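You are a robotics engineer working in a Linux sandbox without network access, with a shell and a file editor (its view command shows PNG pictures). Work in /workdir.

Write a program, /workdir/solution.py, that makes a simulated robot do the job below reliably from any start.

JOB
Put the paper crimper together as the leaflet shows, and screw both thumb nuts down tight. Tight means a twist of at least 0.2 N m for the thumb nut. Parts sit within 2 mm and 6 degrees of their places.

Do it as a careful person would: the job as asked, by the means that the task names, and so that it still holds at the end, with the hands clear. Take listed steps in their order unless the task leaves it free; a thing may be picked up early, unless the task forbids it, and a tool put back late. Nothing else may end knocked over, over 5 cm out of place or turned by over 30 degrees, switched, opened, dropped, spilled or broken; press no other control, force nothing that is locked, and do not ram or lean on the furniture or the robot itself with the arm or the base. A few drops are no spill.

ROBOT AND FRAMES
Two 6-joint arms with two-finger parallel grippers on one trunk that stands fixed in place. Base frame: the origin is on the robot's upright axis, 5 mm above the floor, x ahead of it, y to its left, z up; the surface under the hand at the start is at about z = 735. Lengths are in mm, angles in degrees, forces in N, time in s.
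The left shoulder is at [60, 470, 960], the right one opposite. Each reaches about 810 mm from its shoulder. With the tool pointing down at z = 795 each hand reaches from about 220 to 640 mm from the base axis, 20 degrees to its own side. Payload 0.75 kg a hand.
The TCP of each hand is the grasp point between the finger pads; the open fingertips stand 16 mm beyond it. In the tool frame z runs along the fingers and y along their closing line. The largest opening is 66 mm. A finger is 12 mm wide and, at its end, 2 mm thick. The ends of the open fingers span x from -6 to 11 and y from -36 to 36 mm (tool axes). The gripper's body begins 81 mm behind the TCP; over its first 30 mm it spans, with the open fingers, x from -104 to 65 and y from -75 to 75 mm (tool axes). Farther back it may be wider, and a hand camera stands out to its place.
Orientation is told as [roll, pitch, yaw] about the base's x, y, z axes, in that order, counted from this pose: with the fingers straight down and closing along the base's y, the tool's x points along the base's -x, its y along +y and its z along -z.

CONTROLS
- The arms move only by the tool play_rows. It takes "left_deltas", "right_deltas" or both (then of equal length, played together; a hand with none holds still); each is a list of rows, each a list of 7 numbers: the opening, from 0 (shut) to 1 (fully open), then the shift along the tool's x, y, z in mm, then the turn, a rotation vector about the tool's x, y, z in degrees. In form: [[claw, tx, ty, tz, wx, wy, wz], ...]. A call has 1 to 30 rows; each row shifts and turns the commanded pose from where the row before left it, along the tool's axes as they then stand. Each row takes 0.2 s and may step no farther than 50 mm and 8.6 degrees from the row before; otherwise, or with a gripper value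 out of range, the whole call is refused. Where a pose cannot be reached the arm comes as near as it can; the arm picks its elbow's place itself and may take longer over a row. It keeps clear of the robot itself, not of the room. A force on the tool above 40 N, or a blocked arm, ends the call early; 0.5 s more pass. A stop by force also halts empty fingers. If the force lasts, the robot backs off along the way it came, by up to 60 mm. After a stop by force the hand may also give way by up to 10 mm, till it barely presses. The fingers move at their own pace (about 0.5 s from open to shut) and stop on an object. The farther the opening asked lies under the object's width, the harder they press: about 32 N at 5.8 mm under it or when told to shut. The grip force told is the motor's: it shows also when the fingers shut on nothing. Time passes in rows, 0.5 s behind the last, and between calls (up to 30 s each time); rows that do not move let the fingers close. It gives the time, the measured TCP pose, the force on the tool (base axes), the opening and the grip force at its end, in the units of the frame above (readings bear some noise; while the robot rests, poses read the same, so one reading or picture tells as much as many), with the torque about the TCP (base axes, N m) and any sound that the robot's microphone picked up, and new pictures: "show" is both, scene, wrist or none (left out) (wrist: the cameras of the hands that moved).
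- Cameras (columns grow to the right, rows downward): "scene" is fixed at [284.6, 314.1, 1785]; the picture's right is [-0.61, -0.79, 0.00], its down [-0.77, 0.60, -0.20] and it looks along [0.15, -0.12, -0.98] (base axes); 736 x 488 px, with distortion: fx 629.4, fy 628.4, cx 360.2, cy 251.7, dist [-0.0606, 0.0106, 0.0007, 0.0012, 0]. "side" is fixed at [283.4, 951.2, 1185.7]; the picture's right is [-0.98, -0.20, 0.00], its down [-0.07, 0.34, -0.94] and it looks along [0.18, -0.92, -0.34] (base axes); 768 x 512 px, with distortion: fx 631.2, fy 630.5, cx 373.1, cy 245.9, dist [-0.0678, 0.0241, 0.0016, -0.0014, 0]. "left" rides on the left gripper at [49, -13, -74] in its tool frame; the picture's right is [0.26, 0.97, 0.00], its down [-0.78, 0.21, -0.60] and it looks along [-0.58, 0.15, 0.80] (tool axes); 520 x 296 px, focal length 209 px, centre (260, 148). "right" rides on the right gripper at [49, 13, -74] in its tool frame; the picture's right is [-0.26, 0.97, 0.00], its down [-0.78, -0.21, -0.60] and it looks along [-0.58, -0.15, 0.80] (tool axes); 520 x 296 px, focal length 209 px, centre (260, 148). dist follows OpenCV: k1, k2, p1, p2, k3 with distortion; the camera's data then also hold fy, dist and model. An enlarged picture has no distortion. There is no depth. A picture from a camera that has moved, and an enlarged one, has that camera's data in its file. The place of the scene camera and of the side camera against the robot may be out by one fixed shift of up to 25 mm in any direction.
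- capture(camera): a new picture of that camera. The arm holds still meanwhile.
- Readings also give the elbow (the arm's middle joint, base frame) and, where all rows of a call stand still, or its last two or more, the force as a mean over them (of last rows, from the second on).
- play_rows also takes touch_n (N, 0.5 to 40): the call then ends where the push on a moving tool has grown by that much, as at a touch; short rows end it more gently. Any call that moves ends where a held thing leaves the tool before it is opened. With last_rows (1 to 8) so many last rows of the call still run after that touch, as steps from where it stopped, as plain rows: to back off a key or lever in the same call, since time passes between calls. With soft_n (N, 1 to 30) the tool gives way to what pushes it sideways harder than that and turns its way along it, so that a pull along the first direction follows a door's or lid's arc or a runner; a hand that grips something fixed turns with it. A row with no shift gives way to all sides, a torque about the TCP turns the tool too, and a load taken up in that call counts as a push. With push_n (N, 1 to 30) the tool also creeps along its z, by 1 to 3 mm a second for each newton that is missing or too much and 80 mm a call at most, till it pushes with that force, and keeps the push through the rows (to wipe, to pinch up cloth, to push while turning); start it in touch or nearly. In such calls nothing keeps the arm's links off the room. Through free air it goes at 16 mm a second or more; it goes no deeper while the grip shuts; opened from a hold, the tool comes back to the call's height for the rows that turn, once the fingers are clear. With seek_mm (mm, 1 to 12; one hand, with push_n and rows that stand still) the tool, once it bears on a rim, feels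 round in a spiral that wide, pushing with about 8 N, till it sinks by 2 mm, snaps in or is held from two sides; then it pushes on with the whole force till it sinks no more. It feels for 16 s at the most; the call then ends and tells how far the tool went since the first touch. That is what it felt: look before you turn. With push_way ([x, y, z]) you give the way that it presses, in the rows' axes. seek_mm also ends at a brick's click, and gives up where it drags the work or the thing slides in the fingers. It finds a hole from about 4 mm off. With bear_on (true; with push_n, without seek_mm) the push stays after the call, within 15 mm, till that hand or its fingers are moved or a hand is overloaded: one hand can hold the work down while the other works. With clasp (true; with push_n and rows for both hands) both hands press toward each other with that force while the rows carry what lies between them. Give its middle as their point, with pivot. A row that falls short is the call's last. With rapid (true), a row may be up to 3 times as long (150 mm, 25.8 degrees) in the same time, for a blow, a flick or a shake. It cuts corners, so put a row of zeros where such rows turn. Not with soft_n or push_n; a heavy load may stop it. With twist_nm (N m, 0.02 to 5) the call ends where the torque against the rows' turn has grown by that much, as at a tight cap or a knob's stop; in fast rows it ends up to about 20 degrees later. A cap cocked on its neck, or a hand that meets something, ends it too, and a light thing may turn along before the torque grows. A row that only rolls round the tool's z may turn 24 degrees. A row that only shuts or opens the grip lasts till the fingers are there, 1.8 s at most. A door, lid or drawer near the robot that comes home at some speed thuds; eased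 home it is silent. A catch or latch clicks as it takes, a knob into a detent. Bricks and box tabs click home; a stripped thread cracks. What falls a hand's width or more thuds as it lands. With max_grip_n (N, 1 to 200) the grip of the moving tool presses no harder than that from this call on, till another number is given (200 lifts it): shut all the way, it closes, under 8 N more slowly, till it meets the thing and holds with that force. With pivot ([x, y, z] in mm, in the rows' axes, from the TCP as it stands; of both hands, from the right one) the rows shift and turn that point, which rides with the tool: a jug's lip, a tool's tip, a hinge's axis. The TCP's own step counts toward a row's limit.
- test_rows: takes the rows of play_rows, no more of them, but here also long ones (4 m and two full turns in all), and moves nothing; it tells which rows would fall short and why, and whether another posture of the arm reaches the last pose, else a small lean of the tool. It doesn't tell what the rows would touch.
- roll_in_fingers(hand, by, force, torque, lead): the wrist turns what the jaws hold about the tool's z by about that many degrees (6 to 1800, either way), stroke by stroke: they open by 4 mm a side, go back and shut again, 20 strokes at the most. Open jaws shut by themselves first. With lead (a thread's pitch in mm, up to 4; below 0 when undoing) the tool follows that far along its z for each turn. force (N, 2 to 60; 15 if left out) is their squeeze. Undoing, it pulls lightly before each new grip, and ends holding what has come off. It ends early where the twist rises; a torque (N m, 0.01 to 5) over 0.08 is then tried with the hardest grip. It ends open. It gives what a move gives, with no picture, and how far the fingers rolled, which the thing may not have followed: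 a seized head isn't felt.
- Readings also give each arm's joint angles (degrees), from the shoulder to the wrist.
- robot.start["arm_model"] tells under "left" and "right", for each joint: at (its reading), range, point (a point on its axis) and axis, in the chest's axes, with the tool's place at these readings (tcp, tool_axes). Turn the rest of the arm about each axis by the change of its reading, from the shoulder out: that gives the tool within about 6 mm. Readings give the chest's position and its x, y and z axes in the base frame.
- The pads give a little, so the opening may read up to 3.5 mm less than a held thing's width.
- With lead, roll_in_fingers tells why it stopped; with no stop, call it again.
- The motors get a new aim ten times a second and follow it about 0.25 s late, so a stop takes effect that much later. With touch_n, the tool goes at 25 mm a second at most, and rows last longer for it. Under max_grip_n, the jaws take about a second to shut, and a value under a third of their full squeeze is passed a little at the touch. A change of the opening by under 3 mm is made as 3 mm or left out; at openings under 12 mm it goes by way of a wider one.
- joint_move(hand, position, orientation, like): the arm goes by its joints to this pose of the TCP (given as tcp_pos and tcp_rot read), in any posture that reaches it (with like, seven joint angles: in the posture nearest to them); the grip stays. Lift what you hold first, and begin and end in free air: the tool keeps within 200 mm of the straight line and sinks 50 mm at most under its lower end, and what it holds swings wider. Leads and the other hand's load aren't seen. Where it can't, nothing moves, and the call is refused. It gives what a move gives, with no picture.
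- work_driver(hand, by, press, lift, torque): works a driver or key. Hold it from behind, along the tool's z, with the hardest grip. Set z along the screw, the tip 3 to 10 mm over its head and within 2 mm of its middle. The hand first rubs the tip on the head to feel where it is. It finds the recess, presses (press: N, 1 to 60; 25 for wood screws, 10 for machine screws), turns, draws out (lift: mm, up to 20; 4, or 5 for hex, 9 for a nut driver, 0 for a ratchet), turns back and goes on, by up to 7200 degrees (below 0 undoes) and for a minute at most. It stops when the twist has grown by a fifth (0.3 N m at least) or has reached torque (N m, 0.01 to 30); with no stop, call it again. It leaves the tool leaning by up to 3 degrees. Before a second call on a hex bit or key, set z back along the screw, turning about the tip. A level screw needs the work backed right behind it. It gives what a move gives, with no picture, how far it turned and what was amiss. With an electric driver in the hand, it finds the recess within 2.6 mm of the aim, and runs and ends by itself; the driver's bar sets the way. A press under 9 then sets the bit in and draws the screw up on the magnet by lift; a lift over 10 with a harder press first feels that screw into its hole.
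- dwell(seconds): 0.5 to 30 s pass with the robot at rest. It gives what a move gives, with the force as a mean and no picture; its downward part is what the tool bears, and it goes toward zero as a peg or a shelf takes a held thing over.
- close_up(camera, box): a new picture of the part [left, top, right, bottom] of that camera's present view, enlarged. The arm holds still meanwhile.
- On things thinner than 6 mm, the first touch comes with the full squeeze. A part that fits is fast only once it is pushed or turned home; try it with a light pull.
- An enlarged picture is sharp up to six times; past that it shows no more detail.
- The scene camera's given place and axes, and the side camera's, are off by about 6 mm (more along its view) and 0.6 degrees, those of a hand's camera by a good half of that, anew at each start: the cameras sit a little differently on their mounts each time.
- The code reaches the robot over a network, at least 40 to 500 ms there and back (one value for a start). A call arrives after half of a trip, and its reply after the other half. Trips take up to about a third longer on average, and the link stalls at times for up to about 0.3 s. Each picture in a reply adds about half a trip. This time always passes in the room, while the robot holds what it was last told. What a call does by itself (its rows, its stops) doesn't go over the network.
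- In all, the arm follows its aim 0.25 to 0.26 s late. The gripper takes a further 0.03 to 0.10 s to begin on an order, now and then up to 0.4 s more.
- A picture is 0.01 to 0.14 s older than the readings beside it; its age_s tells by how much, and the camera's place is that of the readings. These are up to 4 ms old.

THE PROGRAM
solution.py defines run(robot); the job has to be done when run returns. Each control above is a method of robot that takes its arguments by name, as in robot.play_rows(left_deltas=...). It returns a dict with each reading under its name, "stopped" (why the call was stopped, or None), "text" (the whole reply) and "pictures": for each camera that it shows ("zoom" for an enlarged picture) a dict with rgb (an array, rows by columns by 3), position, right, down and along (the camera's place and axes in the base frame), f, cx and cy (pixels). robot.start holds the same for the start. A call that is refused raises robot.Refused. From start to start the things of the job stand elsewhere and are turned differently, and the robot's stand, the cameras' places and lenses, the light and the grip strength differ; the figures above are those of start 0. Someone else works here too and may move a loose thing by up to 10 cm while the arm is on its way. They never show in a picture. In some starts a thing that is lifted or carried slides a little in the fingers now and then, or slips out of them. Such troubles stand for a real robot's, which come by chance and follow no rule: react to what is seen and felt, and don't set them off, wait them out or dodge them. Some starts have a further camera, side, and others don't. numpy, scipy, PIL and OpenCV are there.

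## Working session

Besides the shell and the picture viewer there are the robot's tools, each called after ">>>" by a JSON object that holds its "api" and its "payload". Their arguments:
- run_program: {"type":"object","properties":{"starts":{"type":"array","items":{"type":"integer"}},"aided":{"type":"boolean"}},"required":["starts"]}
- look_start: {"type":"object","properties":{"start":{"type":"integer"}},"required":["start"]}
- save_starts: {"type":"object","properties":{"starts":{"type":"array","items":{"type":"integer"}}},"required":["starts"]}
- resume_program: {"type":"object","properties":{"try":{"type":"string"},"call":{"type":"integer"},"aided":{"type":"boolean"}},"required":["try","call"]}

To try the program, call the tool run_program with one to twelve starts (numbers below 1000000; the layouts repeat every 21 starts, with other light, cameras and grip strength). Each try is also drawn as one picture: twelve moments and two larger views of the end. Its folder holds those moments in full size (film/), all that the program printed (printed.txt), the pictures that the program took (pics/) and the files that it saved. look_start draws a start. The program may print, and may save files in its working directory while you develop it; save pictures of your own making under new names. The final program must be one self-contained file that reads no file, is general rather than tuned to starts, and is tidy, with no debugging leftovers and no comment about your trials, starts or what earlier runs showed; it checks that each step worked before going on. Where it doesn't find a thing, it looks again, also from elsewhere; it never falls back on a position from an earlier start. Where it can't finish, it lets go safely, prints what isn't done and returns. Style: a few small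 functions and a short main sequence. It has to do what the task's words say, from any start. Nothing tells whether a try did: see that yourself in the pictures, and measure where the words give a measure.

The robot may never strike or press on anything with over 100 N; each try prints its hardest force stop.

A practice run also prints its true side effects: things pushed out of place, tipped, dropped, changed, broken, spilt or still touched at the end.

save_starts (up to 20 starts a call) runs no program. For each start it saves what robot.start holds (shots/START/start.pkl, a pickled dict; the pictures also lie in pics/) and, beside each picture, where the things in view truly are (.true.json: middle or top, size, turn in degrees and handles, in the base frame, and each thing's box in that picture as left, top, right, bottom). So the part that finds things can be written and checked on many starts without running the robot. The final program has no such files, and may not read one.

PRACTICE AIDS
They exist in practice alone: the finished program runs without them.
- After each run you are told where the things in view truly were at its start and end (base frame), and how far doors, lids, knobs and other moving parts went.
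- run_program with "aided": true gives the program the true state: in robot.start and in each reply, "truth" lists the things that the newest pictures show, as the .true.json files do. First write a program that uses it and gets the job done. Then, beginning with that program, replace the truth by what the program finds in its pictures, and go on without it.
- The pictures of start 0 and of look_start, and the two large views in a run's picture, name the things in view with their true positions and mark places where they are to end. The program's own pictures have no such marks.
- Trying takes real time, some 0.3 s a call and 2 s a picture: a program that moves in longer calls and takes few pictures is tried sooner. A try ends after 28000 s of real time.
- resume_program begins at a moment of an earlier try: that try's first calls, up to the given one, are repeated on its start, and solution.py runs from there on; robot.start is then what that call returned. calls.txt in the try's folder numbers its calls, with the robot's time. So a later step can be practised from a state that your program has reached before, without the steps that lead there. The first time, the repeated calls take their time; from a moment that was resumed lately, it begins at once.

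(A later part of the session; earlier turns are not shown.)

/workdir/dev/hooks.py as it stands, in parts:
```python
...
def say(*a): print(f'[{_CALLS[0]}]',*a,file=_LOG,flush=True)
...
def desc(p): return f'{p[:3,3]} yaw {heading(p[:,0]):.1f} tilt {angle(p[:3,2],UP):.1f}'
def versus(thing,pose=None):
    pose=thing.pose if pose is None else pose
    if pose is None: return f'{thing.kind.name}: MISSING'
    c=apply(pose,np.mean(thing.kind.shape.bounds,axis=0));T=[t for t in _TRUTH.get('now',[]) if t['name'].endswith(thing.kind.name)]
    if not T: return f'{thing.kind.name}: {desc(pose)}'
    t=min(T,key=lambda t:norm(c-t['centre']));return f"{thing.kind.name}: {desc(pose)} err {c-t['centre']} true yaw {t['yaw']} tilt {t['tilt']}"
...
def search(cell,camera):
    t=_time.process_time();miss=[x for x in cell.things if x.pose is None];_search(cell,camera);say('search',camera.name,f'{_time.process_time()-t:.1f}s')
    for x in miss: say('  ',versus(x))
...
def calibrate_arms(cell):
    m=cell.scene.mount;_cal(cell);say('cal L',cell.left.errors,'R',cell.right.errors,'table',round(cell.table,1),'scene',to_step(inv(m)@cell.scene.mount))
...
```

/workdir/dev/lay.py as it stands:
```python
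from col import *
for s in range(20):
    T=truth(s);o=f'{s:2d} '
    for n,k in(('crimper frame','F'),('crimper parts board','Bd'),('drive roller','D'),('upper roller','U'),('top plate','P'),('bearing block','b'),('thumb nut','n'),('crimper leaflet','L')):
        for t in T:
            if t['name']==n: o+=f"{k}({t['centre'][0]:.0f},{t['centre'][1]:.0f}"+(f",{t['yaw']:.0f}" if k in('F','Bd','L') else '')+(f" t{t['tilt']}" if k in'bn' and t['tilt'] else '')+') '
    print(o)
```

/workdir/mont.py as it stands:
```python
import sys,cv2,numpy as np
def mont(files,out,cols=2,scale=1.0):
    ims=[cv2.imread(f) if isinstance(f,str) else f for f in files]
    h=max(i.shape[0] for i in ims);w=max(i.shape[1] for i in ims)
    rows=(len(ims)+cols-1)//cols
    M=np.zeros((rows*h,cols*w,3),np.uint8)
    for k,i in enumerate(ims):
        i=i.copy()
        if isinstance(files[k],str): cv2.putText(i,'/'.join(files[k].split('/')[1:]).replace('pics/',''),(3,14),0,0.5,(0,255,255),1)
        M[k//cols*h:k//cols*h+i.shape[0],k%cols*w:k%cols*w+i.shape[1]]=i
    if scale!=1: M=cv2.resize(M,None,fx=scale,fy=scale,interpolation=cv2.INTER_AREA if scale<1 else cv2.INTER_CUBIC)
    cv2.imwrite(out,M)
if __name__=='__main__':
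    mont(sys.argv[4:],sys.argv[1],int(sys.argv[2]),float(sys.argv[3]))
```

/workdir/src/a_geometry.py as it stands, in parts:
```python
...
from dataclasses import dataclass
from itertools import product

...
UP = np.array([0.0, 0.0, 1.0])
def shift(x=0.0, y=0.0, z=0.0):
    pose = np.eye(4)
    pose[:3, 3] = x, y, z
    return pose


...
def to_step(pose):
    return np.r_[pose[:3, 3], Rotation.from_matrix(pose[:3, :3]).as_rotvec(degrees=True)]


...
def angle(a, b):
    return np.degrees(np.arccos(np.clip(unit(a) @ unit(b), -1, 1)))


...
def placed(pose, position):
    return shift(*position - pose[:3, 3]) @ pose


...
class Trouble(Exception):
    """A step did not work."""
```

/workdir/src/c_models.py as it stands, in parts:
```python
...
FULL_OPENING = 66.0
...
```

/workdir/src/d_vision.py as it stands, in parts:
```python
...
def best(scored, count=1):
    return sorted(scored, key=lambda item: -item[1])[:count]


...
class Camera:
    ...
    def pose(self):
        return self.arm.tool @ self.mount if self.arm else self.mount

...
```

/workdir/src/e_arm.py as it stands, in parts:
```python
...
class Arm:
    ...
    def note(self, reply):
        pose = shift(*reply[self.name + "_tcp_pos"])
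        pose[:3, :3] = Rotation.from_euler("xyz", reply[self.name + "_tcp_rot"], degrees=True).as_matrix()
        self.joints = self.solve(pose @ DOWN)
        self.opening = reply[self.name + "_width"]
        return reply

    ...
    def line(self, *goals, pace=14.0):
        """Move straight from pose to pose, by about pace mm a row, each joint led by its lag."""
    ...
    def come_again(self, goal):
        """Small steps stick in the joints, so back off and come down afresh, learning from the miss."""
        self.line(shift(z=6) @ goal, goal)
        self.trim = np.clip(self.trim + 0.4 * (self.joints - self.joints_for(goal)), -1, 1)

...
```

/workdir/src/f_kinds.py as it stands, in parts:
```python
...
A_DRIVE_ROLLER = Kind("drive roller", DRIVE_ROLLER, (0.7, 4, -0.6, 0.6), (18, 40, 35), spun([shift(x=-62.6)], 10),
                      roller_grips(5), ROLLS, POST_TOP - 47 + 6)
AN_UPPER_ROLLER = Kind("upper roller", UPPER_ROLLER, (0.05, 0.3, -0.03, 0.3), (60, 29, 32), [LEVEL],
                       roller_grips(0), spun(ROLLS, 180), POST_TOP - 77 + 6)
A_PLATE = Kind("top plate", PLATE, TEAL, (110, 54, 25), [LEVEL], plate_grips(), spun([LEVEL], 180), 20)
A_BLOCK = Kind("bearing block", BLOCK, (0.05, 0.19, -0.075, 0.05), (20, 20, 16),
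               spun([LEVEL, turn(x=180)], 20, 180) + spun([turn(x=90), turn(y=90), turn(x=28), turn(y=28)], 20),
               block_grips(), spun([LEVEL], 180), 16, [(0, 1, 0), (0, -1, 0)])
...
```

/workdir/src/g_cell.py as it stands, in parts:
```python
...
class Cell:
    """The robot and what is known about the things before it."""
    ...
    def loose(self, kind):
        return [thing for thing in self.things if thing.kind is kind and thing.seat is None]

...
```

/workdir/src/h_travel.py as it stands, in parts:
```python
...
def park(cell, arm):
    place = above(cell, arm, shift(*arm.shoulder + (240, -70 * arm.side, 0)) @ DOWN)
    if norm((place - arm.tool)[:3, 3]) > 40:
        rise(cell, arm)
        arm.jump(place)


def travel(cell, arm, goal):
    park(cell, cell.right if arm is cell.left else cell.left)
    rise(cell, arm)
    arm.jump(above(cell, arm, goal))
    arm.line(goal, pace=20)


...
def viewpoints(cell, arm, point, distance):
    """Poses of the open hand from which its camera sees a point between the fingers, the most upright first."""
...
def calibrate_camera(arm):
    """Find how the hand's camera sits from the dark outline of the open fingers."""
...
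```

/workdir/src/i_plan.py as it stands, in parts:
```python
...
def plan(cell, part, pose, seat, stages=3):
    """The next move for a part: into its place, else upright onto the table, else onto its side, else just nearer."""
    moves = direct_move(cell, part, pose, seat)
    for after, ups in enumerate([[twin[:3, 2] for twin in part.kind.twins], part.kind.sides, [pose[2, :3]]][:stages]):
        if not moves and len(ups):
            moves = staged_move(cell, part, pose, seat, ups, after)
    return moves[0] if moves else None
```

```bash
cd /workdir && cat src/h_travel.py src/i_plan.py src/z_main.py dev/hooks.py dev/plantest.py build.py dev/ed.py
```

```text
# ---------------------------------------------------------------- getting about

WRIST_HEIGHT, WRIST_REACH = 385.0, 555.0


def above(cell, arm, pose):
    """The pose lifted to where the hand clears everything in any attitude."""
    wrist = arm.wrist(pose)
    inward = wrist[:2] * min(WRIST_REACH / norm(wrist[:2]) - 1, 0)
    return shift(*inward, max(cell.table + WRIST_HEIGHT - arm.shoulder[2] - wrist[2], 0)) @ pose


def rise(cell, arm):
    high = above(cell, arm, arm.tool)
    if high[2, 3] - arm.tool[2, 3] > 25:
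        arm.line(high, pace=20)


def park(cell, arm):
    place = above(cell, arm, shift(*arm.shoulder + (240, -70 * arm.side, 0)) @ DOWN)
    if norm((place - arm.tool)[:3, 3]) > 40:
        rise(cell, arm)
        arm.jump(place)


def travel(cell, arm, goal):
    park(cell, cell.right if arm is cell.left else cell.left)
    rise(cell, arm)
    arm.jump(above(cell, arm, goal))
    arm.line(goal, pace=20)


def hand(tool, opening):
    return fingers(tool, opening) + [(HAND_BODY, tool)]


def clearance(cell, solids, *but):
    """How far some solids are from the table, the robot's pedestal and the things."""
    return min(gap(solids, cell.solids(*but) + [(PEDESTAL, LEVEL)]), *(lowest(*solid) - cell.table for solid in solids))


def viewpoints(cell, arm, point, distance):
    """Poses of the open hand from which its camera sees a point between the fingers, the most upright first."""
    sight = arm.camera.mount[:3, 3] + distance * unit(TIP - arm.camera.mount[:3, 3])
    toward = shift(*point) @ turn(z=heading(point - arm.shoulder))
    for lean, roll, yaw in product((0, -15, 15, -30, -45), (0, 15, -15), (0, 30, -30, 60, -60, 90, -90)):
        tool = toward @ turn(roll, lean) @ turn(z=yaw) @ DOWN @ inv(shift(*sight))
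        if arm.reaches(tool) and arm.reaches(above(cell, arm, tool)) and clearance(cell, hand(tool, FULL_OPENING)) > 14:
            yield tool


def sight(cell, arm, thing, guesses, span):
    """Measure a thing's pose with a hand's camera, starting from the likeliest guess."""
    shape, blockers = thing.kind.shape, cell.blockers(arm, thing)
    view = arm.camera.look(apply(guesses[0], shape.corners), span + 4)
    pose, score = match(view, shape, guesses[:1], span, blockers)
    if len(guesses) > 1:
        places = (pose if score > SEEN else guesses[0])[:3, 3] - guesses[0][:3, 3]
        other = match(view, shape, [shift(*places) @ guess for guess in guesses], 5 if score > SEEN else span, blockers)
        pose, score = other if other[1] > score + 0.02 else (pose, score)
    if score < SEEN:
        raise Trouble(f"the {thing.kind.name} is not where it was expected")
    return pose


# ---------------------------------------------------------------- measuring the robot's own errors

def calibrate_camera(arm):
    """Find how the hand's camera sits from the dark outline of the open fingers."""
    tips = Shape([shape.bodies[0] + pose[:3, 3] for shape, pose in fingers(LEVEL, arm.opening)], 0.5)
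    tips.sharp[:] = False
    view = arm.camera.look(apply(arm.tool, box([0], (-45, 45), (0, 16))), 8)
    grey = view.rgb.mean(2)
    dark, light = np.percentile(grey, (2, 70))
    view.rgb = np.dstack([255 * np.clip((grey - dark) / (light - dark), 0.25, 0.7)] * 3)
    rough, _ = slide(view, tips, arm.tool, 12, level=False)
    pose, score = fit(view, tips, rough, reaches=(30, 20, 12, 8, 5, 3, 2, 2), slack=(6, 0.4))
    if score < 0.6:
        raise Trouble(f"the {arm.name} camera does not make out its fingers")
    arm.camera.mount = inv(pose) @ view.pose


def sightings(cell, arm, thing, count):
    """Measure a thing from unlike postures. Gives the joint readings, each with the thing's pose in the tool."""
    middle = apply(thing.pose, np.mean(thing.kind.shape.bounds, axis=0))
    poses = [tool for distance in (220, 270) for tool in viewpoints(cell, arm, middle, distance)
             if tool[2, 3] > cell.table + 165]
    postures, used, found = [arm.joints_for(tool) * (2, 1, 1, 1, 1, 0.4) for tool in poses], [], []
    while len(found) < count and len(used) < min(2 * count, len(poses)):
        k = np.argmax([min((norm(q - other) for other in used), default=0) for q in postures])
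        used.append(postures[k])
        travel(cell, arm, poses[k])
        view = arm.camera.look(apply(thing.pose, thing.kind.shape.corners), 35)
        guesses = [thing.pose @ turn(z=yaw) for yaw in (0, -4, 4)]
        pose, _ = match(view, thing.kind.shape, guesses, 50, fingers(arm.tool, arm.opening), slack=(30, 10))
        pose, score = fit(view, thing.kind.shape, pose, fingers(arm.tool, arm.opening), slack=(30, 10))
        if score > 0.55:
            found.append((arm, arm.joints, thing, inv(arm.tool) @ pose))
    if len(found) < 2:
        raise Trouble(f"the {arm.name} camera does not make out the {thing.kind.name}")
    return found


def calibrate_arms(cell):
    """Find the joints' errors, the table's height and the scene camera's place from views of two level things."""
    marks = [cell.frame, *cell.loose(A_PLATE)]
    seen = (sightings(cell, cell.right, marks[1], 5) + sightings(cell, cell.left, marks[1], 3)
            + sightings(cell, cell.left, marks[0], 4))
    rough = {mark: levelled(mark.pose) for mark in marks}
    spread = np.r_[np.tile([1, 1, 1, 2.5, 2.5, 1.5, 0.4, 0.4], 2), [100] * 8]

    def adopt(x):
        cell.left.errors, cell.right.errors = x[:8], x[8:16]
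        return {mark: rough[mark] @ shift(*move[:3]) @ turn(z=move[3]) for mark, move in zip(marks, x[16:].reshape(2, 4))}

    def misfit(x):
        poses = adopt(x)
        return np.concatenate([to_step(inv(arm.pose_at(q)) @ poses[mark] @ inv(held)) * (1, 1, 1, 5, 5, 5)
                               for arm, q, mark, held in seen] + [x / spread])

    result = least_squares(misfit, np.zeros(24), loss="soft_l1", f_scale=2)
    if np.percentile(abs(result.fun), 90) > 5:
        adopt(np.zeros(24))
        raise Trouble("the views do not agree")
    poses = adopt(result.x)
    cell.table = poses[cell.frame][2, 3]
    eye = cell.scene.mount

    def camera_misfit(x):
        corners = box((-55, 55), (-27, 27), [0])
        given, true = (apply(inv(camera), np.vstack([apply(pose, corners) for pose in marked]))
                       for camera, marked in ((eye, [mark.pose for mark in marks]), (eye @ from_step(x), poses.values())))
        return np.r_[1000 * (unit(given) - unit(true)).ravel(), (given - true)[:, 2] / 15, x / np.repeat([15, 0.6], 3)]

    cell.scene.mount = eye @ from_step(least_squares(camera_misfit, np.zeros(6)).x)
# ---------------------------------------------------------------- choosing a grip

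STANDOFF, SPARE = 40.0, 11.0
MOST_LEAN = 56.0


@dataclass
class Move:
    cost: float
    arm: Arm
    grip: Grip
    target: np.ndarray = None   # where the part goes: on the table or, if final, in the frame
    final: bool = False


def effort(cell, arm, tool):
    """The cost of an awkward posture; infinite out of reach."""
    if -tool[2, 2] < np.cos(np.radians(MOST_LEAN)) or not arm.reaches(tool):
        return np.inf
    if not arm.reaches(above(cell, arm, tool)) or not arm.reaches(tool @ shift(z=-STANDOFF)):
        return np.inf
    q = arm.joints_for(tool)
    return (angle(-tool[:3, 2], UP) / 20) ** 2 + (q[5] / 120) ** 2 + max(25 - q[4], 0) / 5 + max(42 - q[2], 0) / 8


def crowding(room, wanted=6.0):
    """The cost of a tight spot; infinite where there is no room."""
    return max(wanted - room, 0) ** 2 / 2 if room > 1.0 else np.inf


def room_to_take(cell, arm, part, pose, grip):
    tool = pose @ inv(grip.hold)
    ready = tool @ shift(z=-STANDOFF)
    room = gap(hand(tool, grip.width + SPARE + 4), [(part.kind.shape, pose)])
    for on_way in (tool, between(tool, ready, 0.4), ready, shift(z=25) @ tool, shift(z=60) @ tool):
        if room > 0:
            room = min(room, clearance(cell, hand(on_way, grip.width + SPARE), part))
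    return room


def cheapest(moves, extra_cost, count=1):
    """The cheapest moves once an extra cost, slow to work out, is added."""
    kept = []
    for move in sorted(moves, key=lambda move: move.cost):
        if move.cost == np.inf or len(kept) == count and move.cost >= kept[-1].cost - 0.5:
            break
        move.cost += extra_cost(move)
        kept = sorted(kept + [move] * int(move.cost < np.inf), key=lambda move: move.cost)[:count]
    return kept


def pickups(cell, part, pose, arms, grips):
    moves = [Move(grip.cost + effort(cell, arm, pose @ inv(grip.hold)), arm, grip) for arm, grip in product(arms, grips)]
    return cheapest(moves, lambda move: crowding(room_to_take(cell, move.arm, part, pose, move.grip)), 12)


def direct_move(cell, part, pose, seat):
    """The best way for the left hand to take a part straight to its place, if there is one."""
    def tool(move):
        return cell.frame.pose @ move.target @ inv(move.grip.hold)

    moves = [Move(pick.cost, pick.arm, pick.grip, seat @ twin, True) for twin, pick in product(
        part.kind.twins, pickups(cell, part, pose, [cell.left], [grip for grip in part.kind.grips if grip.final]))]
    for move in moves:
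        move.cost += effort(cell, move.arm, shift(z=part.kind.entry + 8) @ tool(move))
    return cheapest(moves, lambda move: crowding(
        clearance(cell, hand(shift(z=7) @ tool(move), move.grip.width + 6), part), 4))


def free_spots(cell, part, arm):
    """Roomy spots on the table that the left hand reaches upright, near an arm."""
    scored = []
    for x, y in product(range(270, 420, 20), range(-80, 240, 25)):
        pose = standing(part.kind.shape, shift(x, y) @ turn(z=-90), cell.table)
        if norm((pose[:3, 3] - cell.left.shoulder)[:2]) < 570:
            room = gap([(part.kind.shape, pose)], cell.solids(part) + [(PEDESTAL, shift(x=60))], 50)
            scored.append((pose[:3, 3], room - max(norm((pose[:3, 3] - arm.shoulder)[:2]) - 500, 0) / 4))
    return [spot for spot, _ in best(scored, 4)]


def staged_move(cell, part, pose, seat, ups, moves_after):
    """The best way to lay a part down within the left hand's reach, with one of some directions in it up."""
    def put_down_cost(move):
        cost = crowding(room_to_take(cell, move.arm, part, move.target, move.grip))
        if cost < np.inf:
            cost += crowding(gap([(part.kind.shape, move.target)], cell.solids(part)) - 6, 9)
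        return cost

    def take_and_put_cost(move):
        cost = crowding(room_to_take(cell, move.arm, part, pose, move.grip))
        if cost == np.inf:
            return cost
        targets = [(standing(part.kind.shape, placed(attitude, spot), cell.table), off) for (held, off), spot
                   in product(leans[move.grip], spots[move.arm]) for attitude in spun([held], 30)]
        puts = cheapest([Move(off / 2 + effort(cell, move.arm, target @ inv(move.grip.hold)), move.arm, move.grip, target)
                         for target, off in targets], put_down_cost, 4)
        for put in puts:
            if plan(cell, part, put.target, seat, moves_after):
                move.target = put.target
                return cost + put.cost - least[move.grip]
        return np.inf

    spots = {arm: free_spots(cell, part, arm) for arm in cell.arms}
    tools = np.array([DOWN @ turn(y=lean) for lean in range(-50, 51, 5)])
    leans, least = {}, {}
    for grip in part.kind.grips:
        held = tools @ grip.hold
        off = np.degrees(np.arccos(np.clip((held[:, 2, :3] @ np.transpose(ups)).max(1), -1, 1)))
        allowed = np.flatnonzero(off < (11 if len(part.kind.sides) else 2))
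        if len(allowed):
            leans[grip] = [(held[k], off[k]) for k in allowed]
            least[grip] = min(off[k] / 2 + (angle(-tools[k, :3, 2], UP) / 20) ** 2 for k in allowed) + 1
    return cheapest([Move(grip.cost + least[grip] + effort(cell, arm, pose @ inv(grip.hold)), arm, grip)
                     for arm, grip in product(cell.arms, leans)], take_and_put_cost)


def plan(cell, part, pose, seat, stages=3):
    """The next move for a part: into its place, else upright onto the table, else onto its side, else just nearer."""
    moves = direct_move(cell, part, pose, seat)
    for after, ups in enumerate([[twin[:3, 2] for twin in part.kind.twins], part.kind.sides, [pose[2, :3]]][:stages]):
        if not moves and len(ups):
            moves = staged_move(cell, part, pose, seat, ups, after)
    return moves[0] if moves else None
def run(robot):
    cell = Cell(robot)
    for arm in cell.arms[::-1]:
        park(cell, arm)
        calibrate_camera(arm)
    search(cell, cell.scene)
    calibrate_arms(cell)
    park(cell, cell.left)
    for thing in cell.things:
        thing.pose = None
    search(cell, cell.scene)
# dev-only instrumentation, appended to the built program
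import os,pickle,time as _time,sys
np.set_printoptions(precision=1,suppress=True,linewidth=170)
os.makedirs('dbg',exist_ok=True);_N=[0];_CALLS=[0];_TRUTH={};_LOG=open('log.txt','w')
def say(*a): print(f'[{_CALLS[0]}]',*a,file=_LOG,flush=True)
_NAMES={id(v):k for k,v in list(globals().items()) if isinstance(v,Shape)};_NAMES.update({id(v):f'FINGERS[{k}]' for k,v in FINGERS.items()})
def _dump(view,shape,guesses,span,blockers,slack,pose,score):
    _N[0]+=1;name=f'dbg/{_N[0]:03d}_{_NAMES.get(id(shape),"x")}'
    if not hasattr(view,'file'): view.file=name+'.jpg';cv2.imwrite(view.file,view.rgb[:,:,::-1],[1,95])
    pickle.dump(dict(file=view.file,f=view.f,c=view.centre+.5,cam=view.pose,shape=_NAMES.get(id(shape)),guesses=guesses,span=span,slack=slack,blockers=[(_NAMES.get(id(s)),p) for s,p in blockers],pose=pose,score=score,call=_CALLS[0],by=sys._getframe(2).f_code.co_name+'<'+sys._getframe(3).f_code.co_name),open(name+'.pkl','wb'))
_match=match
def match(view,shape,guesses,span,blockers=(),slack=(10,10)):
    r=_match(view,shape,guesses,span,blockers,slack);_dump(view,shape,guesses,span,blockers,slack,*r);return r
class _Spy:
    def __init__(s,r): s._r=r;s.start=r.start;s.Refused=r.Refused;s._t(r.start)
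    def _t(s,rep):
        if rep.get('truth'): _TRUTH['now']=rep['truth']
        if 'left_tcp_pos' in rep: _TRUTH['reply']=rep
    def __getattr__(s,n):
        def f(**k):
            rep=getattr(s._r,n)(**k);_CALLS[0]+=1;s._t(rep)
            if rep.get('stopped') or n=='roll_in_fingers' or 'sound' in rep['text']: say(n,'STOP',rep.get('stopped'),'|',' / '.join(l for l in rep['text'].split('\n') if not l.startswith(('left_','right_','chest','time')))[:500])
            return rep
        return f
def desc(p): return f'{p[:3,3]} yaw {heading(p[:,0]):.1f} tilt {angle(p[:3,2],UP):.1f}'
def versus(thing,pose=None):
    pose=thing.pose if pose is None else pose
    if pose is None: return f'{thing.kind.name}: MISSING'
    c=apply(pose,np.mean(thing.kind.shape.bounds,axis=0));T=[t for t in _TRUTH.get('now',[]) if t['name'].endswith(thing.kind.name)]
    if not T: return f'{thing.kind.name}: {desc(pose)}'
    t=min(T,key=lambda t:norm(c-t['centre']));return f"{thing.kind.name}: {desc(pose)} err {c-t['centre']} true yaw {t['yaw']} tilt {t['tilt']}"
_search=search
def search(cell,camera):
    t=_time.process_time();miss=[x for x in cell.things if x.pose is None];_search(cell,camera);say('search',camera.name,f'{_time.process_time()-t:.1f}s')
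    for x in miss: say('  ',versus(x))
_cal=calibrate_arms
def calibrate_arms(cell):
    m=cell.scene.mount;_cal(cell);say('cal L',cell.left.errors,'R',cell.right.errors,'table',round(cell.table,1),'scene',to_step(inv(m)@cell.scene.mount))
exec(open('/workdir/dev/hooks2.py').read())
_run=run
def run(robot):
    try: _run(_Spy(robot))
    finally: say('cpu',round(_time.process_time(),1))
from offline import *
STEPS=[(A_DRIVE_ROLLER,shift(z=47)),(AN_UPPER_ROLLER,shift(z=77)),(A_BLOCK,shift(40,0,90)),(A_BLOCK,shift(-40,0,90)),(A_PLATE,shift(z=102)),(A_NUT,shift(40,19,114)),(A_NUT,shift(-40,-19,114))]
def world(n):
    c=Cell(Fake(n));T=truth(n);fr=[t for t in T if t['name'].endswith('frame')][0];c.table=fr['foot_top_z'][0]
    f=f'/workdir/v/seen{n}.pkl'
    if not os.path.exists(f): search(c,c.scene);pickle.dump([x.pose for x in c.things],open(f,'wb'))
    seen=pickle.load(open(f,'rb'));c.leaflet.pose=seen[0]
    for x in c.things[1:]: x.pose=None
    by=[t for t in T if t['name'].endswith('board')][0]['yaw']
    for x in c.things[1:]:
        t=[t for t in T if t['name'].endswith(x.kind.name)][0];T.remove(t);P=shift(*t['centre'])@turn(z=by if 'roller' in t['name'] else t['yaw'])
        if t['tilt'] and 'roller' not in t['name']:
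            q=min([p for p,y in zip(seen,c.things) if p is not None and y.kind is x.kind],key=lambda p:norm(p[:3,3]-P[:3,3]));P=placed(q,P[:3,3])
        x.pose=P@inv(shift(*np.mean(x.kind.shape.bounds,axis=0)))
    return c
if __name__=='__main__':
  for n in map(int,sys.argv[1:]):
    c=world(n);t0=time.time();o=''
    far=apply(c.frame.pose,(40,19,0))-c.left.shoulder;d=norm(far[:2])
    if d>580: c.frame.pose=shift(*-unit(far[:2])*(d-570))@c.frame.pose;o+=f'pull{d-570:.0f} '
    for kind,seat in STEPS:
        part=c.loose(kind)[0];o+='| '+kind.name.split()[-1][0]+' '
        for _ in range(5):
            m=plan(c,part,part.pose,seat)
            if m is None: o+='NONE ';break
            a=angle(-(part.pose@inv(m.grip.hold))[:3,2],UP);b=angle(-(m.target@inv(m.grip.hold))[:3,2],UP);o+=f'{m.arm.name[0].upper()}{a:.0f}>{b:.0f}({m.cost:.0f}) '
            if m.final: break
            part.pose=m.target
        part.seat=seat
    print(n,f'{time.time()-t0:.0f}s',o,flush=True)
import glob,sys
def source():
    return '\n\n\n'.join(open(f).read().strip('\n') for f in sorted(glob.glob('/workdir/src/*.py')))+'\n'
if __name__=='__main__':
    s=source()
    if 'final' not in sys.argv: s+='\n'+open('/workdir/dev/hooks.py').read().replace("exec(open('/workdir/dev/hooks2.py').read())",open('/workdir/dev/hooks2.py').read()+''.join(open(f).read() for f in sys.argv[1:]))
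    compile(s,'solution.py','exec');open('/workdir/solution.py','w').write(s)
import re
def sub(f,a,b):
    p='/workdir/'+f;s=open(p).read();assert s.count(a)==1,(f,s.count(a),a[:60]);open(p,'w').write(s.replace(a,b))
def put(f,code):
    """replace the def/class blocks of the same names (top level or methods)"""
    p='/workdir/'+f;s=open(p).read();code=code.strip('\n');ind=re.match(' *',code).group()
    for blk in re.split(r'\n+(?=%s(?:def|class) )'%ind,code):
        name=re.match(r' *(def|class) (\w+)',blk).group(2)
        m=re.search(r'^%s(def|class) %s\b.*\n(?:(?:%s .*)?\n)*'%(ind,name,ind),s+'\n',re.M)
        if m: old=m.group().rstrip('\n');s=s.replace(old,blk.rstrip('\n'));last=blk.rstrip('\n')
        else: s=s.replace(last,last+('\n\n' if ind else '\n\n\n')+blk.rstrip('\n')) if 'last' in dir() else s.rstrip('\n')+('\n\n' if ind else '\n\n\n')+blk.rstrip('\n')+'\n';last=blk.rstrip('\n')
    open(p,'w').write(s)
def drop(f,name,ind=''):
    p='/workdir/'+f;s=open(p).read();m=re.search(r'^%s(def|class) %s\b.*\n(?:(?:%s .*)?\n)*'%(ind,name,ind),s,re.M);open(p,'w').write(s.replace(m.group(),''))
```

View /workdir/start0/pics/000_scene.png

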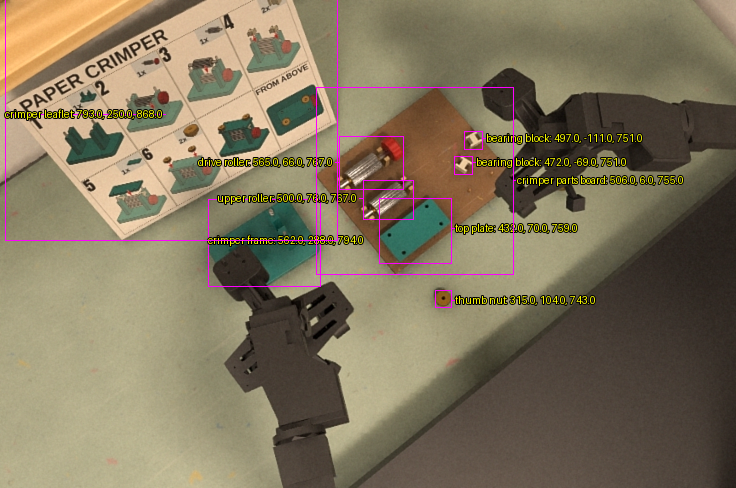

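```bash
cd /workdir && cat dev/offline.py dev/lib.py dev/show.py; python dev/lay.py 2>&1 | head -40; ls runs/015_start0 runs/015_start0/film; cat runs/015_start0/log.txt | head -40
```

```text
from lib import *
from col import truth
class Fake:
    def __init__(s,n):
        s.start=pickle.load(open(f'/workdir/shots/{n}/start.pkl','rb'))
    def close_up(s,camera,box):
        p=s.start['pictures'][camera];H,W=p['rgb'].shape[:2];z=min(W/(box[2]-box[0]),2.5);K=np.array([[p['f'],0,p['cx']-.5],[0,p['fy'],p['cy']-.5],[0,0,1]]);f,cx,cy=p['f']*z,(p['cx']-box[0])*z,(p['cy']-box[1])*z
        m=cv2.initUndistortRectifyMap(K,p['dist'],None,np.array([[f,0,cx-.5],[0,f,cy-.5],[0,0,1]]),(int((box[2]-box[0])*z),int((box[3]-box[1])*z)),cv2.CV_32FC1)
        return {'pictures':{'zoom':dict(rgb=cv2.remap(p['rgb'],*m,cv2.INTER_CUBIC),f=f,cx=cx,cy=cy)}}
if __name__=='__main__':
  ims=[]
  for n in map(int,sys.argv[1:]):
    t=time.time();c=Cell(Fake(n));search(c,c.scene);v=c.scene.look(np.insert(BENCH[::20,::20],2,735,axis=2),100);T=truth(n);o=''
    for x in c.things:
        if x.pose is None: o+=f' {x.kind.name[:5]} --';continue
        m=apply(x.pose,np.mean(x.kind.shape.bounds,axis=0));o+=f" {x.kind.name[:5]} {min([norm(m-q['centre']) for q in T if q['name'].endswith(x.kind.name)],default=-1):.0f}"
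    print(n,f'{time.time()-t:.1f}s',o);ims.append(draw(v,c.solids()))
  mont(ims[:6],'/workdir/v/a.png',2)
import sys,pickle,glob,json,time
sys.path.insert(0,'/workdir')
for _f in sorted(glob.glob('/workdir/src/*.py')): exec(compile(open(_f).read(),_f,'exec'))
from mont import mont
np.set_printoptions(precision=2,suppress=True,linewidth=160)
def draw(view,items,blockers=(),zoom=1,text=''):
    im=cv2.resize(view.rgb[:,:,::-1],None,fx=zoom,fy=zoom,interpolation=cv2.INTER_CUBIC).copy()
    for k,(shape,pose) in enumerate(items):
        _,px,_=outline(view,shape,pose,blockers,most=900)
        for u,v in (px+.5)*zoom-.5: im[int(round(v)),int(round(u))]=[(0,0,255),(255,0,255),(0,255,255),(255,255,0)][k%4]
    cv2.putText(im,text,(3,14),0,.5,(0,255,255))
    return im
def camera_pose(p):
    pose=shift(*p['position']);pose[:3,:3]=Rotation.from_matrix(np.c_[p['right'],p['down'],p['along']]).as_matrix();return pose
import os
def load(f):
    d=pickle.load(open(f,'rb'));d['view']=View(dict(rgb=cv2.imread(os.path.dirname(f)+'/../'+d['file'])[:,:,::-1].copy(),f=d['f'],cx=d['c'][0],cy=d['c'][1]),d['cam'])
    d['name']=d['shape'];d['shape']=eval(d['shape']);d['blockers']=[(eval(s),p) for s,p in d['blockers']];return d
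def card(d,pose=None,text='',w=390):
    pose=d['pose'] if pose is None else pose;v=d['view'];px=v.project(apply(pose,d['shape'].corners));lo,hi=np.clip(px.min(0),0,v.size),np.clip(px.max(0),0,v.size)
    z=float(np.clip(min(w/(hi[0]-lo[0]+40),w*.66/(hi[1]-lo[1]+30)),.3,3));h=int(w*.66)
    im=cv2.warpAffine(v.rgb[:,:,::-1],np.c_[np.eye(2)*z,(w/2,h/2)-z*(lo+hi)/2],(w,h),flags=cv2.INTER_LINEAR)
    for u,y in (outline(v,d['shape'],pose,d['blockers'],most=600)[1]-(lo+hi)/2)*z+(w/2,h/2):
        if 0<=u<w-1 and 0<=y<h-1: im[int(round(y)),int(round(u))]=(255,0,255) if d['name'] in('NUT','DRIVE_ROLLER','BOARD') else (0,0,255)
    cv2.rectangle(im,(0,0),(w,14),0,-1);cv2.putText(im,text,(2,11),0,.4,(0,255,255));return im
# show.py run_dir  [a-b | regex]...   -> v/a.png
from lib import *
import re
fs=[f for D in sorted(glob.glob('/workdir/runs/'+sys.argv[1])) for f in sorted(glob.glob(D+'/dbg/*.pkl'))];ims=[]
for f in fs:
    b=os.path.basename(f)[:-4];n=int(b[:3]);d=pickle.load(open(f,'rb'));t=f"s{f.split('start')[1].split('/')[0]} {b} c{d['call']} {d['score']:.2f} {d['by']}"
    if all((int(a.split('-')[0])<=n<=int(a.split('-')[1])) if re.fullmatch(r'\d+-\d+',a) else re.search(a,t) for a in sys.argv[2:]): ims.append((f,t))
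print(len(ims));ims=ims[:40];c=5 if len(ims)>16 else 4 if len(ims)>6 else 3
mont([card(load(f),text=t,w=1500//c) for f,t in ims],'/workdir/v/a.png',c)
 0 F(562,288,-94) Bd(506,6,-90) D(565,66) U(500,76) P(432,70) b(497,-111) b(472,-69) n(315,104) n(344,-187) L(793,250,-97) 
 1 F(566,90,-77) Bd(508,-212,-91) D(569,-154) U(504,-142) P(436,-146) b(363,-290 t180) b(491,-258) n(499,-324) n(341,-163) 
 2 F(543,294,-116) Bd(526,15,-86) D(583,78) U(517,85) P(450,75) b(471,-113) b(467,159 t25) n(480,-185) n(303,-14) 
 3 F(489,314,-77) Bd(496,47,-79) D(544,117) U(478,115) P(412,97) b(591,119) b(561,-156) n(439,-158) n(567,22) 
 4 F(490,194,-89) Bd(542,-60,-83) D(594,7) U(528,9) P(461,-4) b(255,-48) b(506,-255) n(377,-184) n(451,-309) 
 5 F(455,252,-67) Bd(512,-25,-81) D(562,43) U(496,43) P(430,28) b(509,-235) b(302,-220) n(565,-117) n(502,-95) L(770,225,-90) 
 6 F(471,233,-98) Bd(503,-13,-89) D(563,47) U(497,57) P(429,51) b(337,-28) b(415,-163 t24) n(620,-218) n(622,-85 t56) 
 7 F(530,258,-77) Bd(514,-40,-87) D(571,22) U(505,29) P(437,21) b(442,-253) b(289,52) n(598,131) n(590,-221) 
 8 F(556,181,-57) Bd(557,-121,-86) D(612,-57) U(547,-51) P(479,-61) b(394,-17) b(690,-183 t90) n(569,-176) n(265,-90) 
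 9 F(534,260,-94) Bd(542,14,-83) D(594,80) U(528,82) P(461,69) b(638,-46) b(436,-107 t41) n(548,-167) n(384,105) 
10 F(547,261,-100) Bd(546,16,-88) D(605,78) U(539,86) P(471,79) b(592,-104) b(295,90) n(499,-194) n(452,-175) L(780,245,-86) 
11 F(495,152,-100) Bd(497,-95,-86) D(553,-32) U(487,-25) P(420,-35) b(331,-281) b(579,-155) n(474,-160) n(555,-211) 
12 F(564,242,-87) Bd(537,-27,-83) D(589,40) U(523,42) P(456,28) b(605,-47) b(425,-123 t21) n(345,-219) n(477,-256) 
13 F(522,234,-90) Bd(570,-75,-94) D(634,-20) U(570,-5) P(502,-4) b(485,104) b(394,-78) n(548,-197) n(637,214) 
14 F(546,178,-75) Bd(549,-124,-80) D(598,-55) U(532,-55) P(466,-72) b(643,69) b(477,-226) n(418,208) n(643,-236) L(775,183,-79) 
15 F(532,183,-108) Bd(559,-103,-80) D(608,-34) U(542,-35) P(476,-51) b(391,11) b(311,9) n(677,-196) n(602,-215) 
16 F(530,115,-86) Bd(556,-128,-92) D(618,-70) U(553,-58) P(485,-60) b(637,-307) b(302,-144) n(282,45) n(453,-267 t57) 
17 F(520,250,-79) Bd(558,-23,-94) D(622,32) U(558,47) P(490,47) b(649,-179 t90) b(381,47) n(535,-248) n(477,-245) 
18 F(546,235,-77) Bd(553,-28,-79) D(600,43) U(535,40) P(469,22) b(445,-292) b(515,-135) n(401,-144) n(614,-227) 
19 F(489,323,-101) Bd(527,26,-87) D(584,88) U(519,96) P(451,88) b(642,164 t26) b(301,107) n(486,-12) n(283,56) 
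runs/015_start0:
calls.txt
dbg
film
film.png
log.txt
pics
printed.txt
solution.py

runs/015_start0/film:
00_0s.png
01_12s.png
02_17s.png
03_28s.png
04_33s.png
05_45s.png
06_51s.png
07_64s.png
08_71s.png
09_86s.png
10_91s.png
11_97s.png
[24] search scene 6.0s
[24]    leaflet: [690.9 292.4 733.8] yaw -98.1 tilt 0.5
[24]    frame: [549.6 312.4 743.6] yaw -94.5 tilt 1.0 err [-13.1  23.6   8.9] true yaw -94.0 tilt 0
[24]    parts board: [491.6  30.1 741.5] yaw -89.8 tilt 4.0
[24]    drive roller: [551.  100.8 773.7] yaw -89.7 tilt 1.1 err [-13.9  24.5   6.5] true yaw 87.0 tilt 90
[24]    upper roller: [543.9 104.4 801.7] yaw -90.2 tilt 0.1 err [43.9 28.4 34.7] true yaw -84.0 tilt 90
[24]    top plate: [418.4  93.8 762.7] yaw -89.8 tilt 0.7 err [-13.6  23.8   3.7] true yaw -90.0 tilt 0
[24]    thumb nut: [300.7 127.3 748.2] yaw 179.0 tilt 6.6 err [-14.3  23.3   5.3] true yaw -107.0 tilt 0
[24]    thumb nut: [ 328.5 -161.4  747.6] yaw -180.0 tilt 1.8 err [-15.5  25.6   4.7] true yaw -148.0 tilt 0
[24]    bearing block: [482.5 -88.5 752.1] yaw -7.6 tilt 0.8 err [ 10.5 -19.5   1.1] true yaw -72.0 tilt 0
[24]    bearing block: [457.8 -44.9 754.3] yaw -72.3 tilt 0.7 err [-14.2  24.1   3.3] true yaw -72.0 tilt 0
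[67] cal L [ 0.5  0.1 -0.  -1.2  0.9  0.4  0.   0.1] R [-0.1 -0.   0.2  0.3  0.3 -1.6  0.3 -0. ] table 734.1 scene [  6.5 -14.3  13.1   0.4   0.3  -0.4]
[90] search scene 6.0s
[90]    leaflet: [698.2 266.2 734. ] yaw -97.0 tilt 0.3
[90]    frame: [560.5 288.4 735.1] yaw -94.1 tilt 0.8 err [-2.2  0.2  0.4] true yaw -94.0 tilt 0
[90]    parts board: [503.4   8.1 740.9] yaw -89.3 tilt 1.6
[90]    drive roller: [562.1  77.5 771.9] yaw -89.1 tilt 3.1 err [-2.7  1.2  4.3] true yaw 87.0 tilt 90
[90]    upper roller: [554.9  82.  798.7] yaw -89.4 tilt 2.1 err [54.9  6.  31.7] true yaw -84.0 tilt 90
[90]    top plate: [429.7  70.9 761.8] yaw -89.2 tilt 5.5 err [-2.3  0.9  2.8] true yaw -90.0 tilt 0
[90]    thumb nut: [312.8 104.2 748.4] yaw 179.2 tilt 3.1 err [-2.2  0.2  5.5] true yaw -107.0 tilt 0
[90]    thumb nut: [ 342.1 -184.1  747.3] yaw 179.9 tilt 1.6 err [-1.9  2.9  4.4] true yaw -148.0 tilt 0
[90]    bearing block: [470.3 -67.8 752. ] yaw -71.6 tilt 1.0 err [-1.7  1.2  1. ] true yaw -72.0 tilt 0
[90]    bearing block: [ 495.1 -111.2  750. ] yaw 172.9 tilt 0.6 err [-1.9 -0.2 -1. ] true yaw -7.0 tilt 0
[90] cpu 17.1
```

```bash
cd /workdir && cat > src/j_handling.py <<'EOF'
# ---------------------------------------------------------------- taking and placing parts

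def examine(cell, part):
    """Measure how a loose part lies, with the hand's camera that gets the best view of it."""
    kind, middle = part.kind, part.pose[:3, 3]
    views = [((arm, tool), -tool[2, 2] + 0.15 * (arm is cell.left)) for arm in cell.arms
             for tool in islice(viewpoints(cell, arm, middle, 170), 1)]
    if not views:
        raise Trouble(f"the {kind.name} is out of reach")
    (arm, tool), _ = best(views)[0]
    travel(cell, arm, tool)
    others = [placed(rest, middle) for rest in kind.rests if len(kind.sides)]
    part.pose = sight(cell, arm, part, [part.pose] + others, 20)


def check_hold(cell, arm, span=2):
    arm.hold = inv(arm.tool) @ sight(cell, arm, arm.load, [arm.tool @ arm.hold], span)


def settle(arm, goal, within):
    """Bring the tool to a goal, as closely as its joints allow."""
    arm.line(goal, pace=8)
    for _ in range(5):
        if norm((goal - arm.tool)[:3, 3]) > within:
            arm.come_again(goal)


def pick(cell, part, move):
    arm, grip = move.arm, move.grip
    travel(cell, arm, part.pose @ inv(grip.hold) @ shift(z=-STANDOFF))
    part.pose = sight(cell, arm, part, [part.pose], 10)
    arm.grip(grip.width + SPARE)
    settle(arm, part.pose @ inv(grip.hold) @ shift(z=-STANDOFF / 2), 2.5)
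    part.pose = sight(cell, arm, part, [part.pose], 3)
    settle(arm, part.pose @ inv(grip.hold), 1.3)
    arm.grip(0)
    if abs(arm.opening - grip.width + 1.5) > 4:
        raise Trouble(f"the fingers missed the {part.kind.name}")
    arm.load, arm.hold, part.pose = part, inv(arm.tool) @ part.pose, None
    arm.line(shift(z=50) @ arm.tool, pace=8)
    check_hold(cell, arm, 5)


def release(cell, arm):
    part, part.pose = arm.load, arm.tool @ arm.hold
    arm.grip(arm.opening + 9)
    arm.load = None
    arm.line(arm.tool @ shift(z=-STANDOFF / 2), pace=8)
    arm.grip(FULL_OPENING)


def set_down(cell, part, move):
    arm = move.arm
    goal = move.target @ inv(arm.hold)
    travel(cell, arm, shift(z=25) @ goal)
    check_hold(cell, arm, 5)
    arm.line(shift(z=-1) @ move.target @ inv(arm.hold), pace=4)
    release(cell, arm)


def insert(cell, part, move):
    arm, frame, entry = move.arm, cell.frame, part.kind.entry

    def tool(height):
        return frame.pose @ shift(z=height) @ move.target @ inv(arm.hold)

    def offset(span):
        check_hold(cell, arm)
        frame.pose = sight(cell, arm, frame, [frame.pose], span)
        return (inv(frame.pose) @ arm.tool @ arm.hold - move.target)[:3, 3]

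    travel(cell, arm, tool(entry + 22))
    offset(15)
    for _ in range(6):
        arm.line(tool(entry + 9))
        offset(3)
        settle(arm, tool(entry + 2), 1.0)
        for height in [*np.arange(entry - 5, 4, -10), 2]:
            arm.line(tool(height), pace=3)
            left = offset(2)[2]
            if left > height + 3:
                break
        if left < 7:
            release(cell, arm)
            part.pose = sight(cell, arm, part, [frame.pose @ move.target], 2)
            part.seat = move.target
            return
    raise Trouble(f"the {part.kind.name} does not go in")
EOF
cat > src/z_main.py <<'EOF'
STEPS = [(A_DRIVE_ROLLER, shift(z=47)), (AN_UPPER_ROLLER, shift(z=77)), (A_BLOCK, shift(40, 0, 90)),
         (A_BLOCK, shift(-40, 0, 90)), (A_PLATE, shift(z=102))]


def run(robot):
    cell = Cell(robot)
    for arm in cell.arms[::-1]:
        park(cell, arm)
        calibrate_camera(arm)
    search(cell, cell.scene)
    calibrate_arms(cell)
    park(cell, cell.left)
    for thing in cell.things:
        thing.pose = None
    search(cell, cell.scene)
    for kind, seat in STEPS:
        part = cell.loose(kind)[0]
        while part.seat is None:
            examine(cell, part)
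            move = plan(cell, part, part.pose, seat)
            pick(cell, part, move)
            (insert if move.final else set_down)(cell, part, move)
    park(cell, cell.left)
EOF
sed -i 's/from itertools import product/from itertools import islice, product/' src/a_geometry.py
cat > dev/hooks2.py <<'EOF'
_CELL=[]
_sight=sight
def sight(cell,arm,thing,guesses,span):
    _CELL[:]=[cell]
    try: p=_sight(cell,arm,thing,guesses,span)
    except Trouble: say('  sight FAILED',thing.kind.name,'dbg',_N[0],f'{_LAST[0]:.2f}');raise
    by=sys._getframe(1).f_code.co_name;extra=''
    if thing is cell.frame and arm.load: extra=f'HELD in frame {to_step(inv(p)@arm.tool@arm.hold)} F {np.array(_TRUTH["reply"][arm.name+"_contact_force"])}'
    elif thing is not cell.frame and norm((p-cell.frame.pose)[:2,3])<60 and arm.load is None: extra=f'in frame {desc(inv(cell.frame.pose)@p)}'
    say(f'  {by} {thing.kind.name.split()[-1]} d{_N[0]} {_LAST[0]:.2f} moved {to_step(inv(guesses[0])@p)}',extra);return p
_LAST=[0];_match2=match
def match(*a,**k):
    r=_match2(*a,**k);_LAST[0]=r[1];return r
def _wrap(name,note=lambda *a:''):
    f=globals()[name]
    def g(*a,**k):
        say(name.upper(),note(*a),'t',_TRUTH['reply']['time']);return f(*a,**k)
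    globals()[name]=g
_wrap('pick',lambda c,p,m:f'{versus(p)} | {m.arm.name} lean {angle(-(p.pose@inv(m.grip.hold))[:3,2],UP):.0f} w {m.grip.width:.0f} cost {m.cost:.0f} final {m.final}')
_wrap('insert',lambda c,p,m:f'open {m.arm.opening} slip {to_step(inv(m.grip.hold)@m.arm.hold)}');_wrap('set_down',lambda c,p,m:desc(m.target))
EOF
sed -i 's/sys._getframe(2).f_code.co_name+.<.+sys._getframe(3).f_code.co_name/sys._getframe(3).f_code.co_name+"<"+sys._getframe(5).f_code.co_name/' dev/hooks.py
python build.py
```

```text
(no output)
```

>>> {"api": "run_program", "payload": {"starts": [0,5], "aided": true}}

```text
start 0: the program crashed; ended at 412 s after 292 calls; force stops 0; side effects: none; picture: runs/016_start0/film.png
truly, at the start (base frame, mm): crimper frame middle [562.0, 288.0, 794.0], turned -94.0 degrees; drive roller middle [565.0, 66.0, 767.0], turned 87.0 degrees; upper roller middle [500.0, 76.0, 767.0], turned -84.0 degrees; bearing block middle [497.0, -111.0, 751.0], turned -7.0 degrees; bearing block middle [472.0, -69.0, 751.0], turned -72.0 degrees; top plate middle [432.0, 70.0, 759.0], turned -90.0 degrees; thumb nut middle [315.0, 104.0, 743.0], turned -107.0 degrees; thumb nut middle [344.0, -187.0, 743.0], turned -148.0 degrees; crimper parts board middle [506.0, 6.0, 755.0], turned -90.0 degrees; crimper leaflet middle [793.0, 250.0, 868.0], turned -97.0 degrees
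truly, at the end (base frame, mm): crimper frame middle [562.0, 288.0, 794.0], turned -94.0 degrees; drive roller middle [562.0, 279.0, 782.0], turned 176.0 degrees; upper roller middle [562.0, 288.0, 811.0], turned -4.0 degrees; bearing block middle [261.0, 34.0, 743.0], turned -33.0 degrees; bearing block middle [559.0, 248.0, 824.0], turned 86.0 degrees; top plate middle [431.0, 71.0, 759.0], turned -89.0 degrees; thumb nut middle [315.0, 104.0, 743.0], turned -107.0 degrees; thumb nut middle [344.0, -187.0, 743.0], turned -148.0 degrees; crimper parts board middle [505.0, 6.0, 755.0], turned -90.0 degrees
Traceback (most recent call last):
  File "solution.py", line 1139, in run
    try: _run(_Spy(robot))
         ~~~~^^^^^^^^^^^^^
  File "solution.py", line 1074, in run
    pick(cell, part, move)
    ~~~~^^^^^^^^^^^^^^^^^^
  File "solution.py", line 1132, in g
    say(name.upper(),note(*a),'t',_TRUTH['reply']['time']);return f(*a,**k)
                                                                  ~^^^^^^^^
  File "solution.py", line 994, in pick
    part.pose = sight(cell, arm, part, [part.pose], 10)
                ~~~~~^^^^^^^^^^^^^^^^^^^^^^^^^^^^^^^^^^
  File "solution.py", line 1120, in sight
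    try: p=_sight(cell,arm,thing,guesses,span)
           ~~~~~~^^^^^^^^^^^^^^^^^^^^^^^^^^^^^
  File "solution.py", line 763, in sight
    raise Trouble(f"the {thing.kind.name} is not where it was expected")
<run_path>.Trouble: the bearing block is not where it was expected

start 5: the program crashed; ended at 82 s after 63 calls; force stops 0; side effects: none; picture: runs/016_start5/film.png
truly, at the start (base frame, mm): crimper frame middle [455.0, 252.0, 795.0], turned -67.0 degrees; drive roller middle [562.0, 43.0, 768.0], turned 97.0 degrees; upper roller middle [496.0, 43.0, 768.0], turned -78.0 degrees; bearing block middle [509.0, -235.0, 744.0], turned 153.0 degrees; bearing block middle [302.0, -220.0, 744.0], turned -154.0 degrees; top plate middle [430.0, 28.0, 760.0], turned -81.0 degrees; thumb nut middle [565.0, -117.0, 752.0], turned 110.0 degrees; thumb nut middle [502.0, -95.0, 752.0], turned -179.0 degrees; crimper parts board middle [512.0, -25.0, 755.0], turned -81.0 degrees; crimper leaflet middle [770.0, 225.0, 869.0], turned -90.0 degrees
truly, at the end (base frame, mm): crimper frame middle [455.0, 252.0, 795.0], turned -67.0 degrees; drive roller middle [562.0, 43.0, 768.0], turned 97.0 degrees; upper roller middle [496.0, 43.0, 768.0], turned -78.0 degrees; bearing block middle [509.0, -235.0, 744.0], turned 153.0 degrees; bearing block middle [302.0, -220.0, 744.0], turned -154.0 degrees; top plate middle [430.0, 28.0, 760.0], turned -81.0 degrees; thumb nut middle [565.0, -117.0, 752.0], turned 110.0 degrees; thumb nut middle [502.0, -95.0, 752.0], turned -179.0 degrees; crimper leaflet middle [770.0, 225.0, 869.0], turned -90.0 degrees
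Traceback (most recent call last):
  File "solution.py", line 1139, in run
    try: _run(_Spy(robot))
         ~~~~^^^^^^^^^^^^^
  File "solution.py", line 1064, in run
    calibrate_arms(cell)
    ~~~~~~~~~~~~~~^^^^^^
  File "solution.py", line 1115, in calibrate_arms
    m=cell.scene.mount;_cal(cell);say('cal L',cell.left.errors,'R',cell.right.errors,'table',round(cell.table,1),'scene',to_step(inv(m)@cell.scene.mount))
                       ~~~~^^^^^^
  File "solution.py", line 809, in calibrate_arms
    + sightings(cell, cell.left, marks[0], 4))
      ~~~~~~~~~^^^^^^^^^^^^^^^^^^^^^^^^^^^^^^
  File "solution.py", line 793, in sightings
    travel(cell, arm, poses[k])
    ~~~~~~^^^^^^^^^^^^^^^^^^^^^
  File "solution.py", line 731, in travel
    arm.line(goal, pace=20)
    ~~~~~~~~^^^^^^^^^^^^^^^
  File "solution.py", line 495, in line
    self.play(commands + commands[-1:])
    ~~~~~~~~~^^^^^^^^^^^^^^^^^^^^^^^^^^
  File "solution.py", line 484, in play
    raise Trouble(f"the {self.name} arm stopped: {reply['stopped'] or 'out of reach'}")
<run_path>.Trouble: the left arm stopped: out of reach
```

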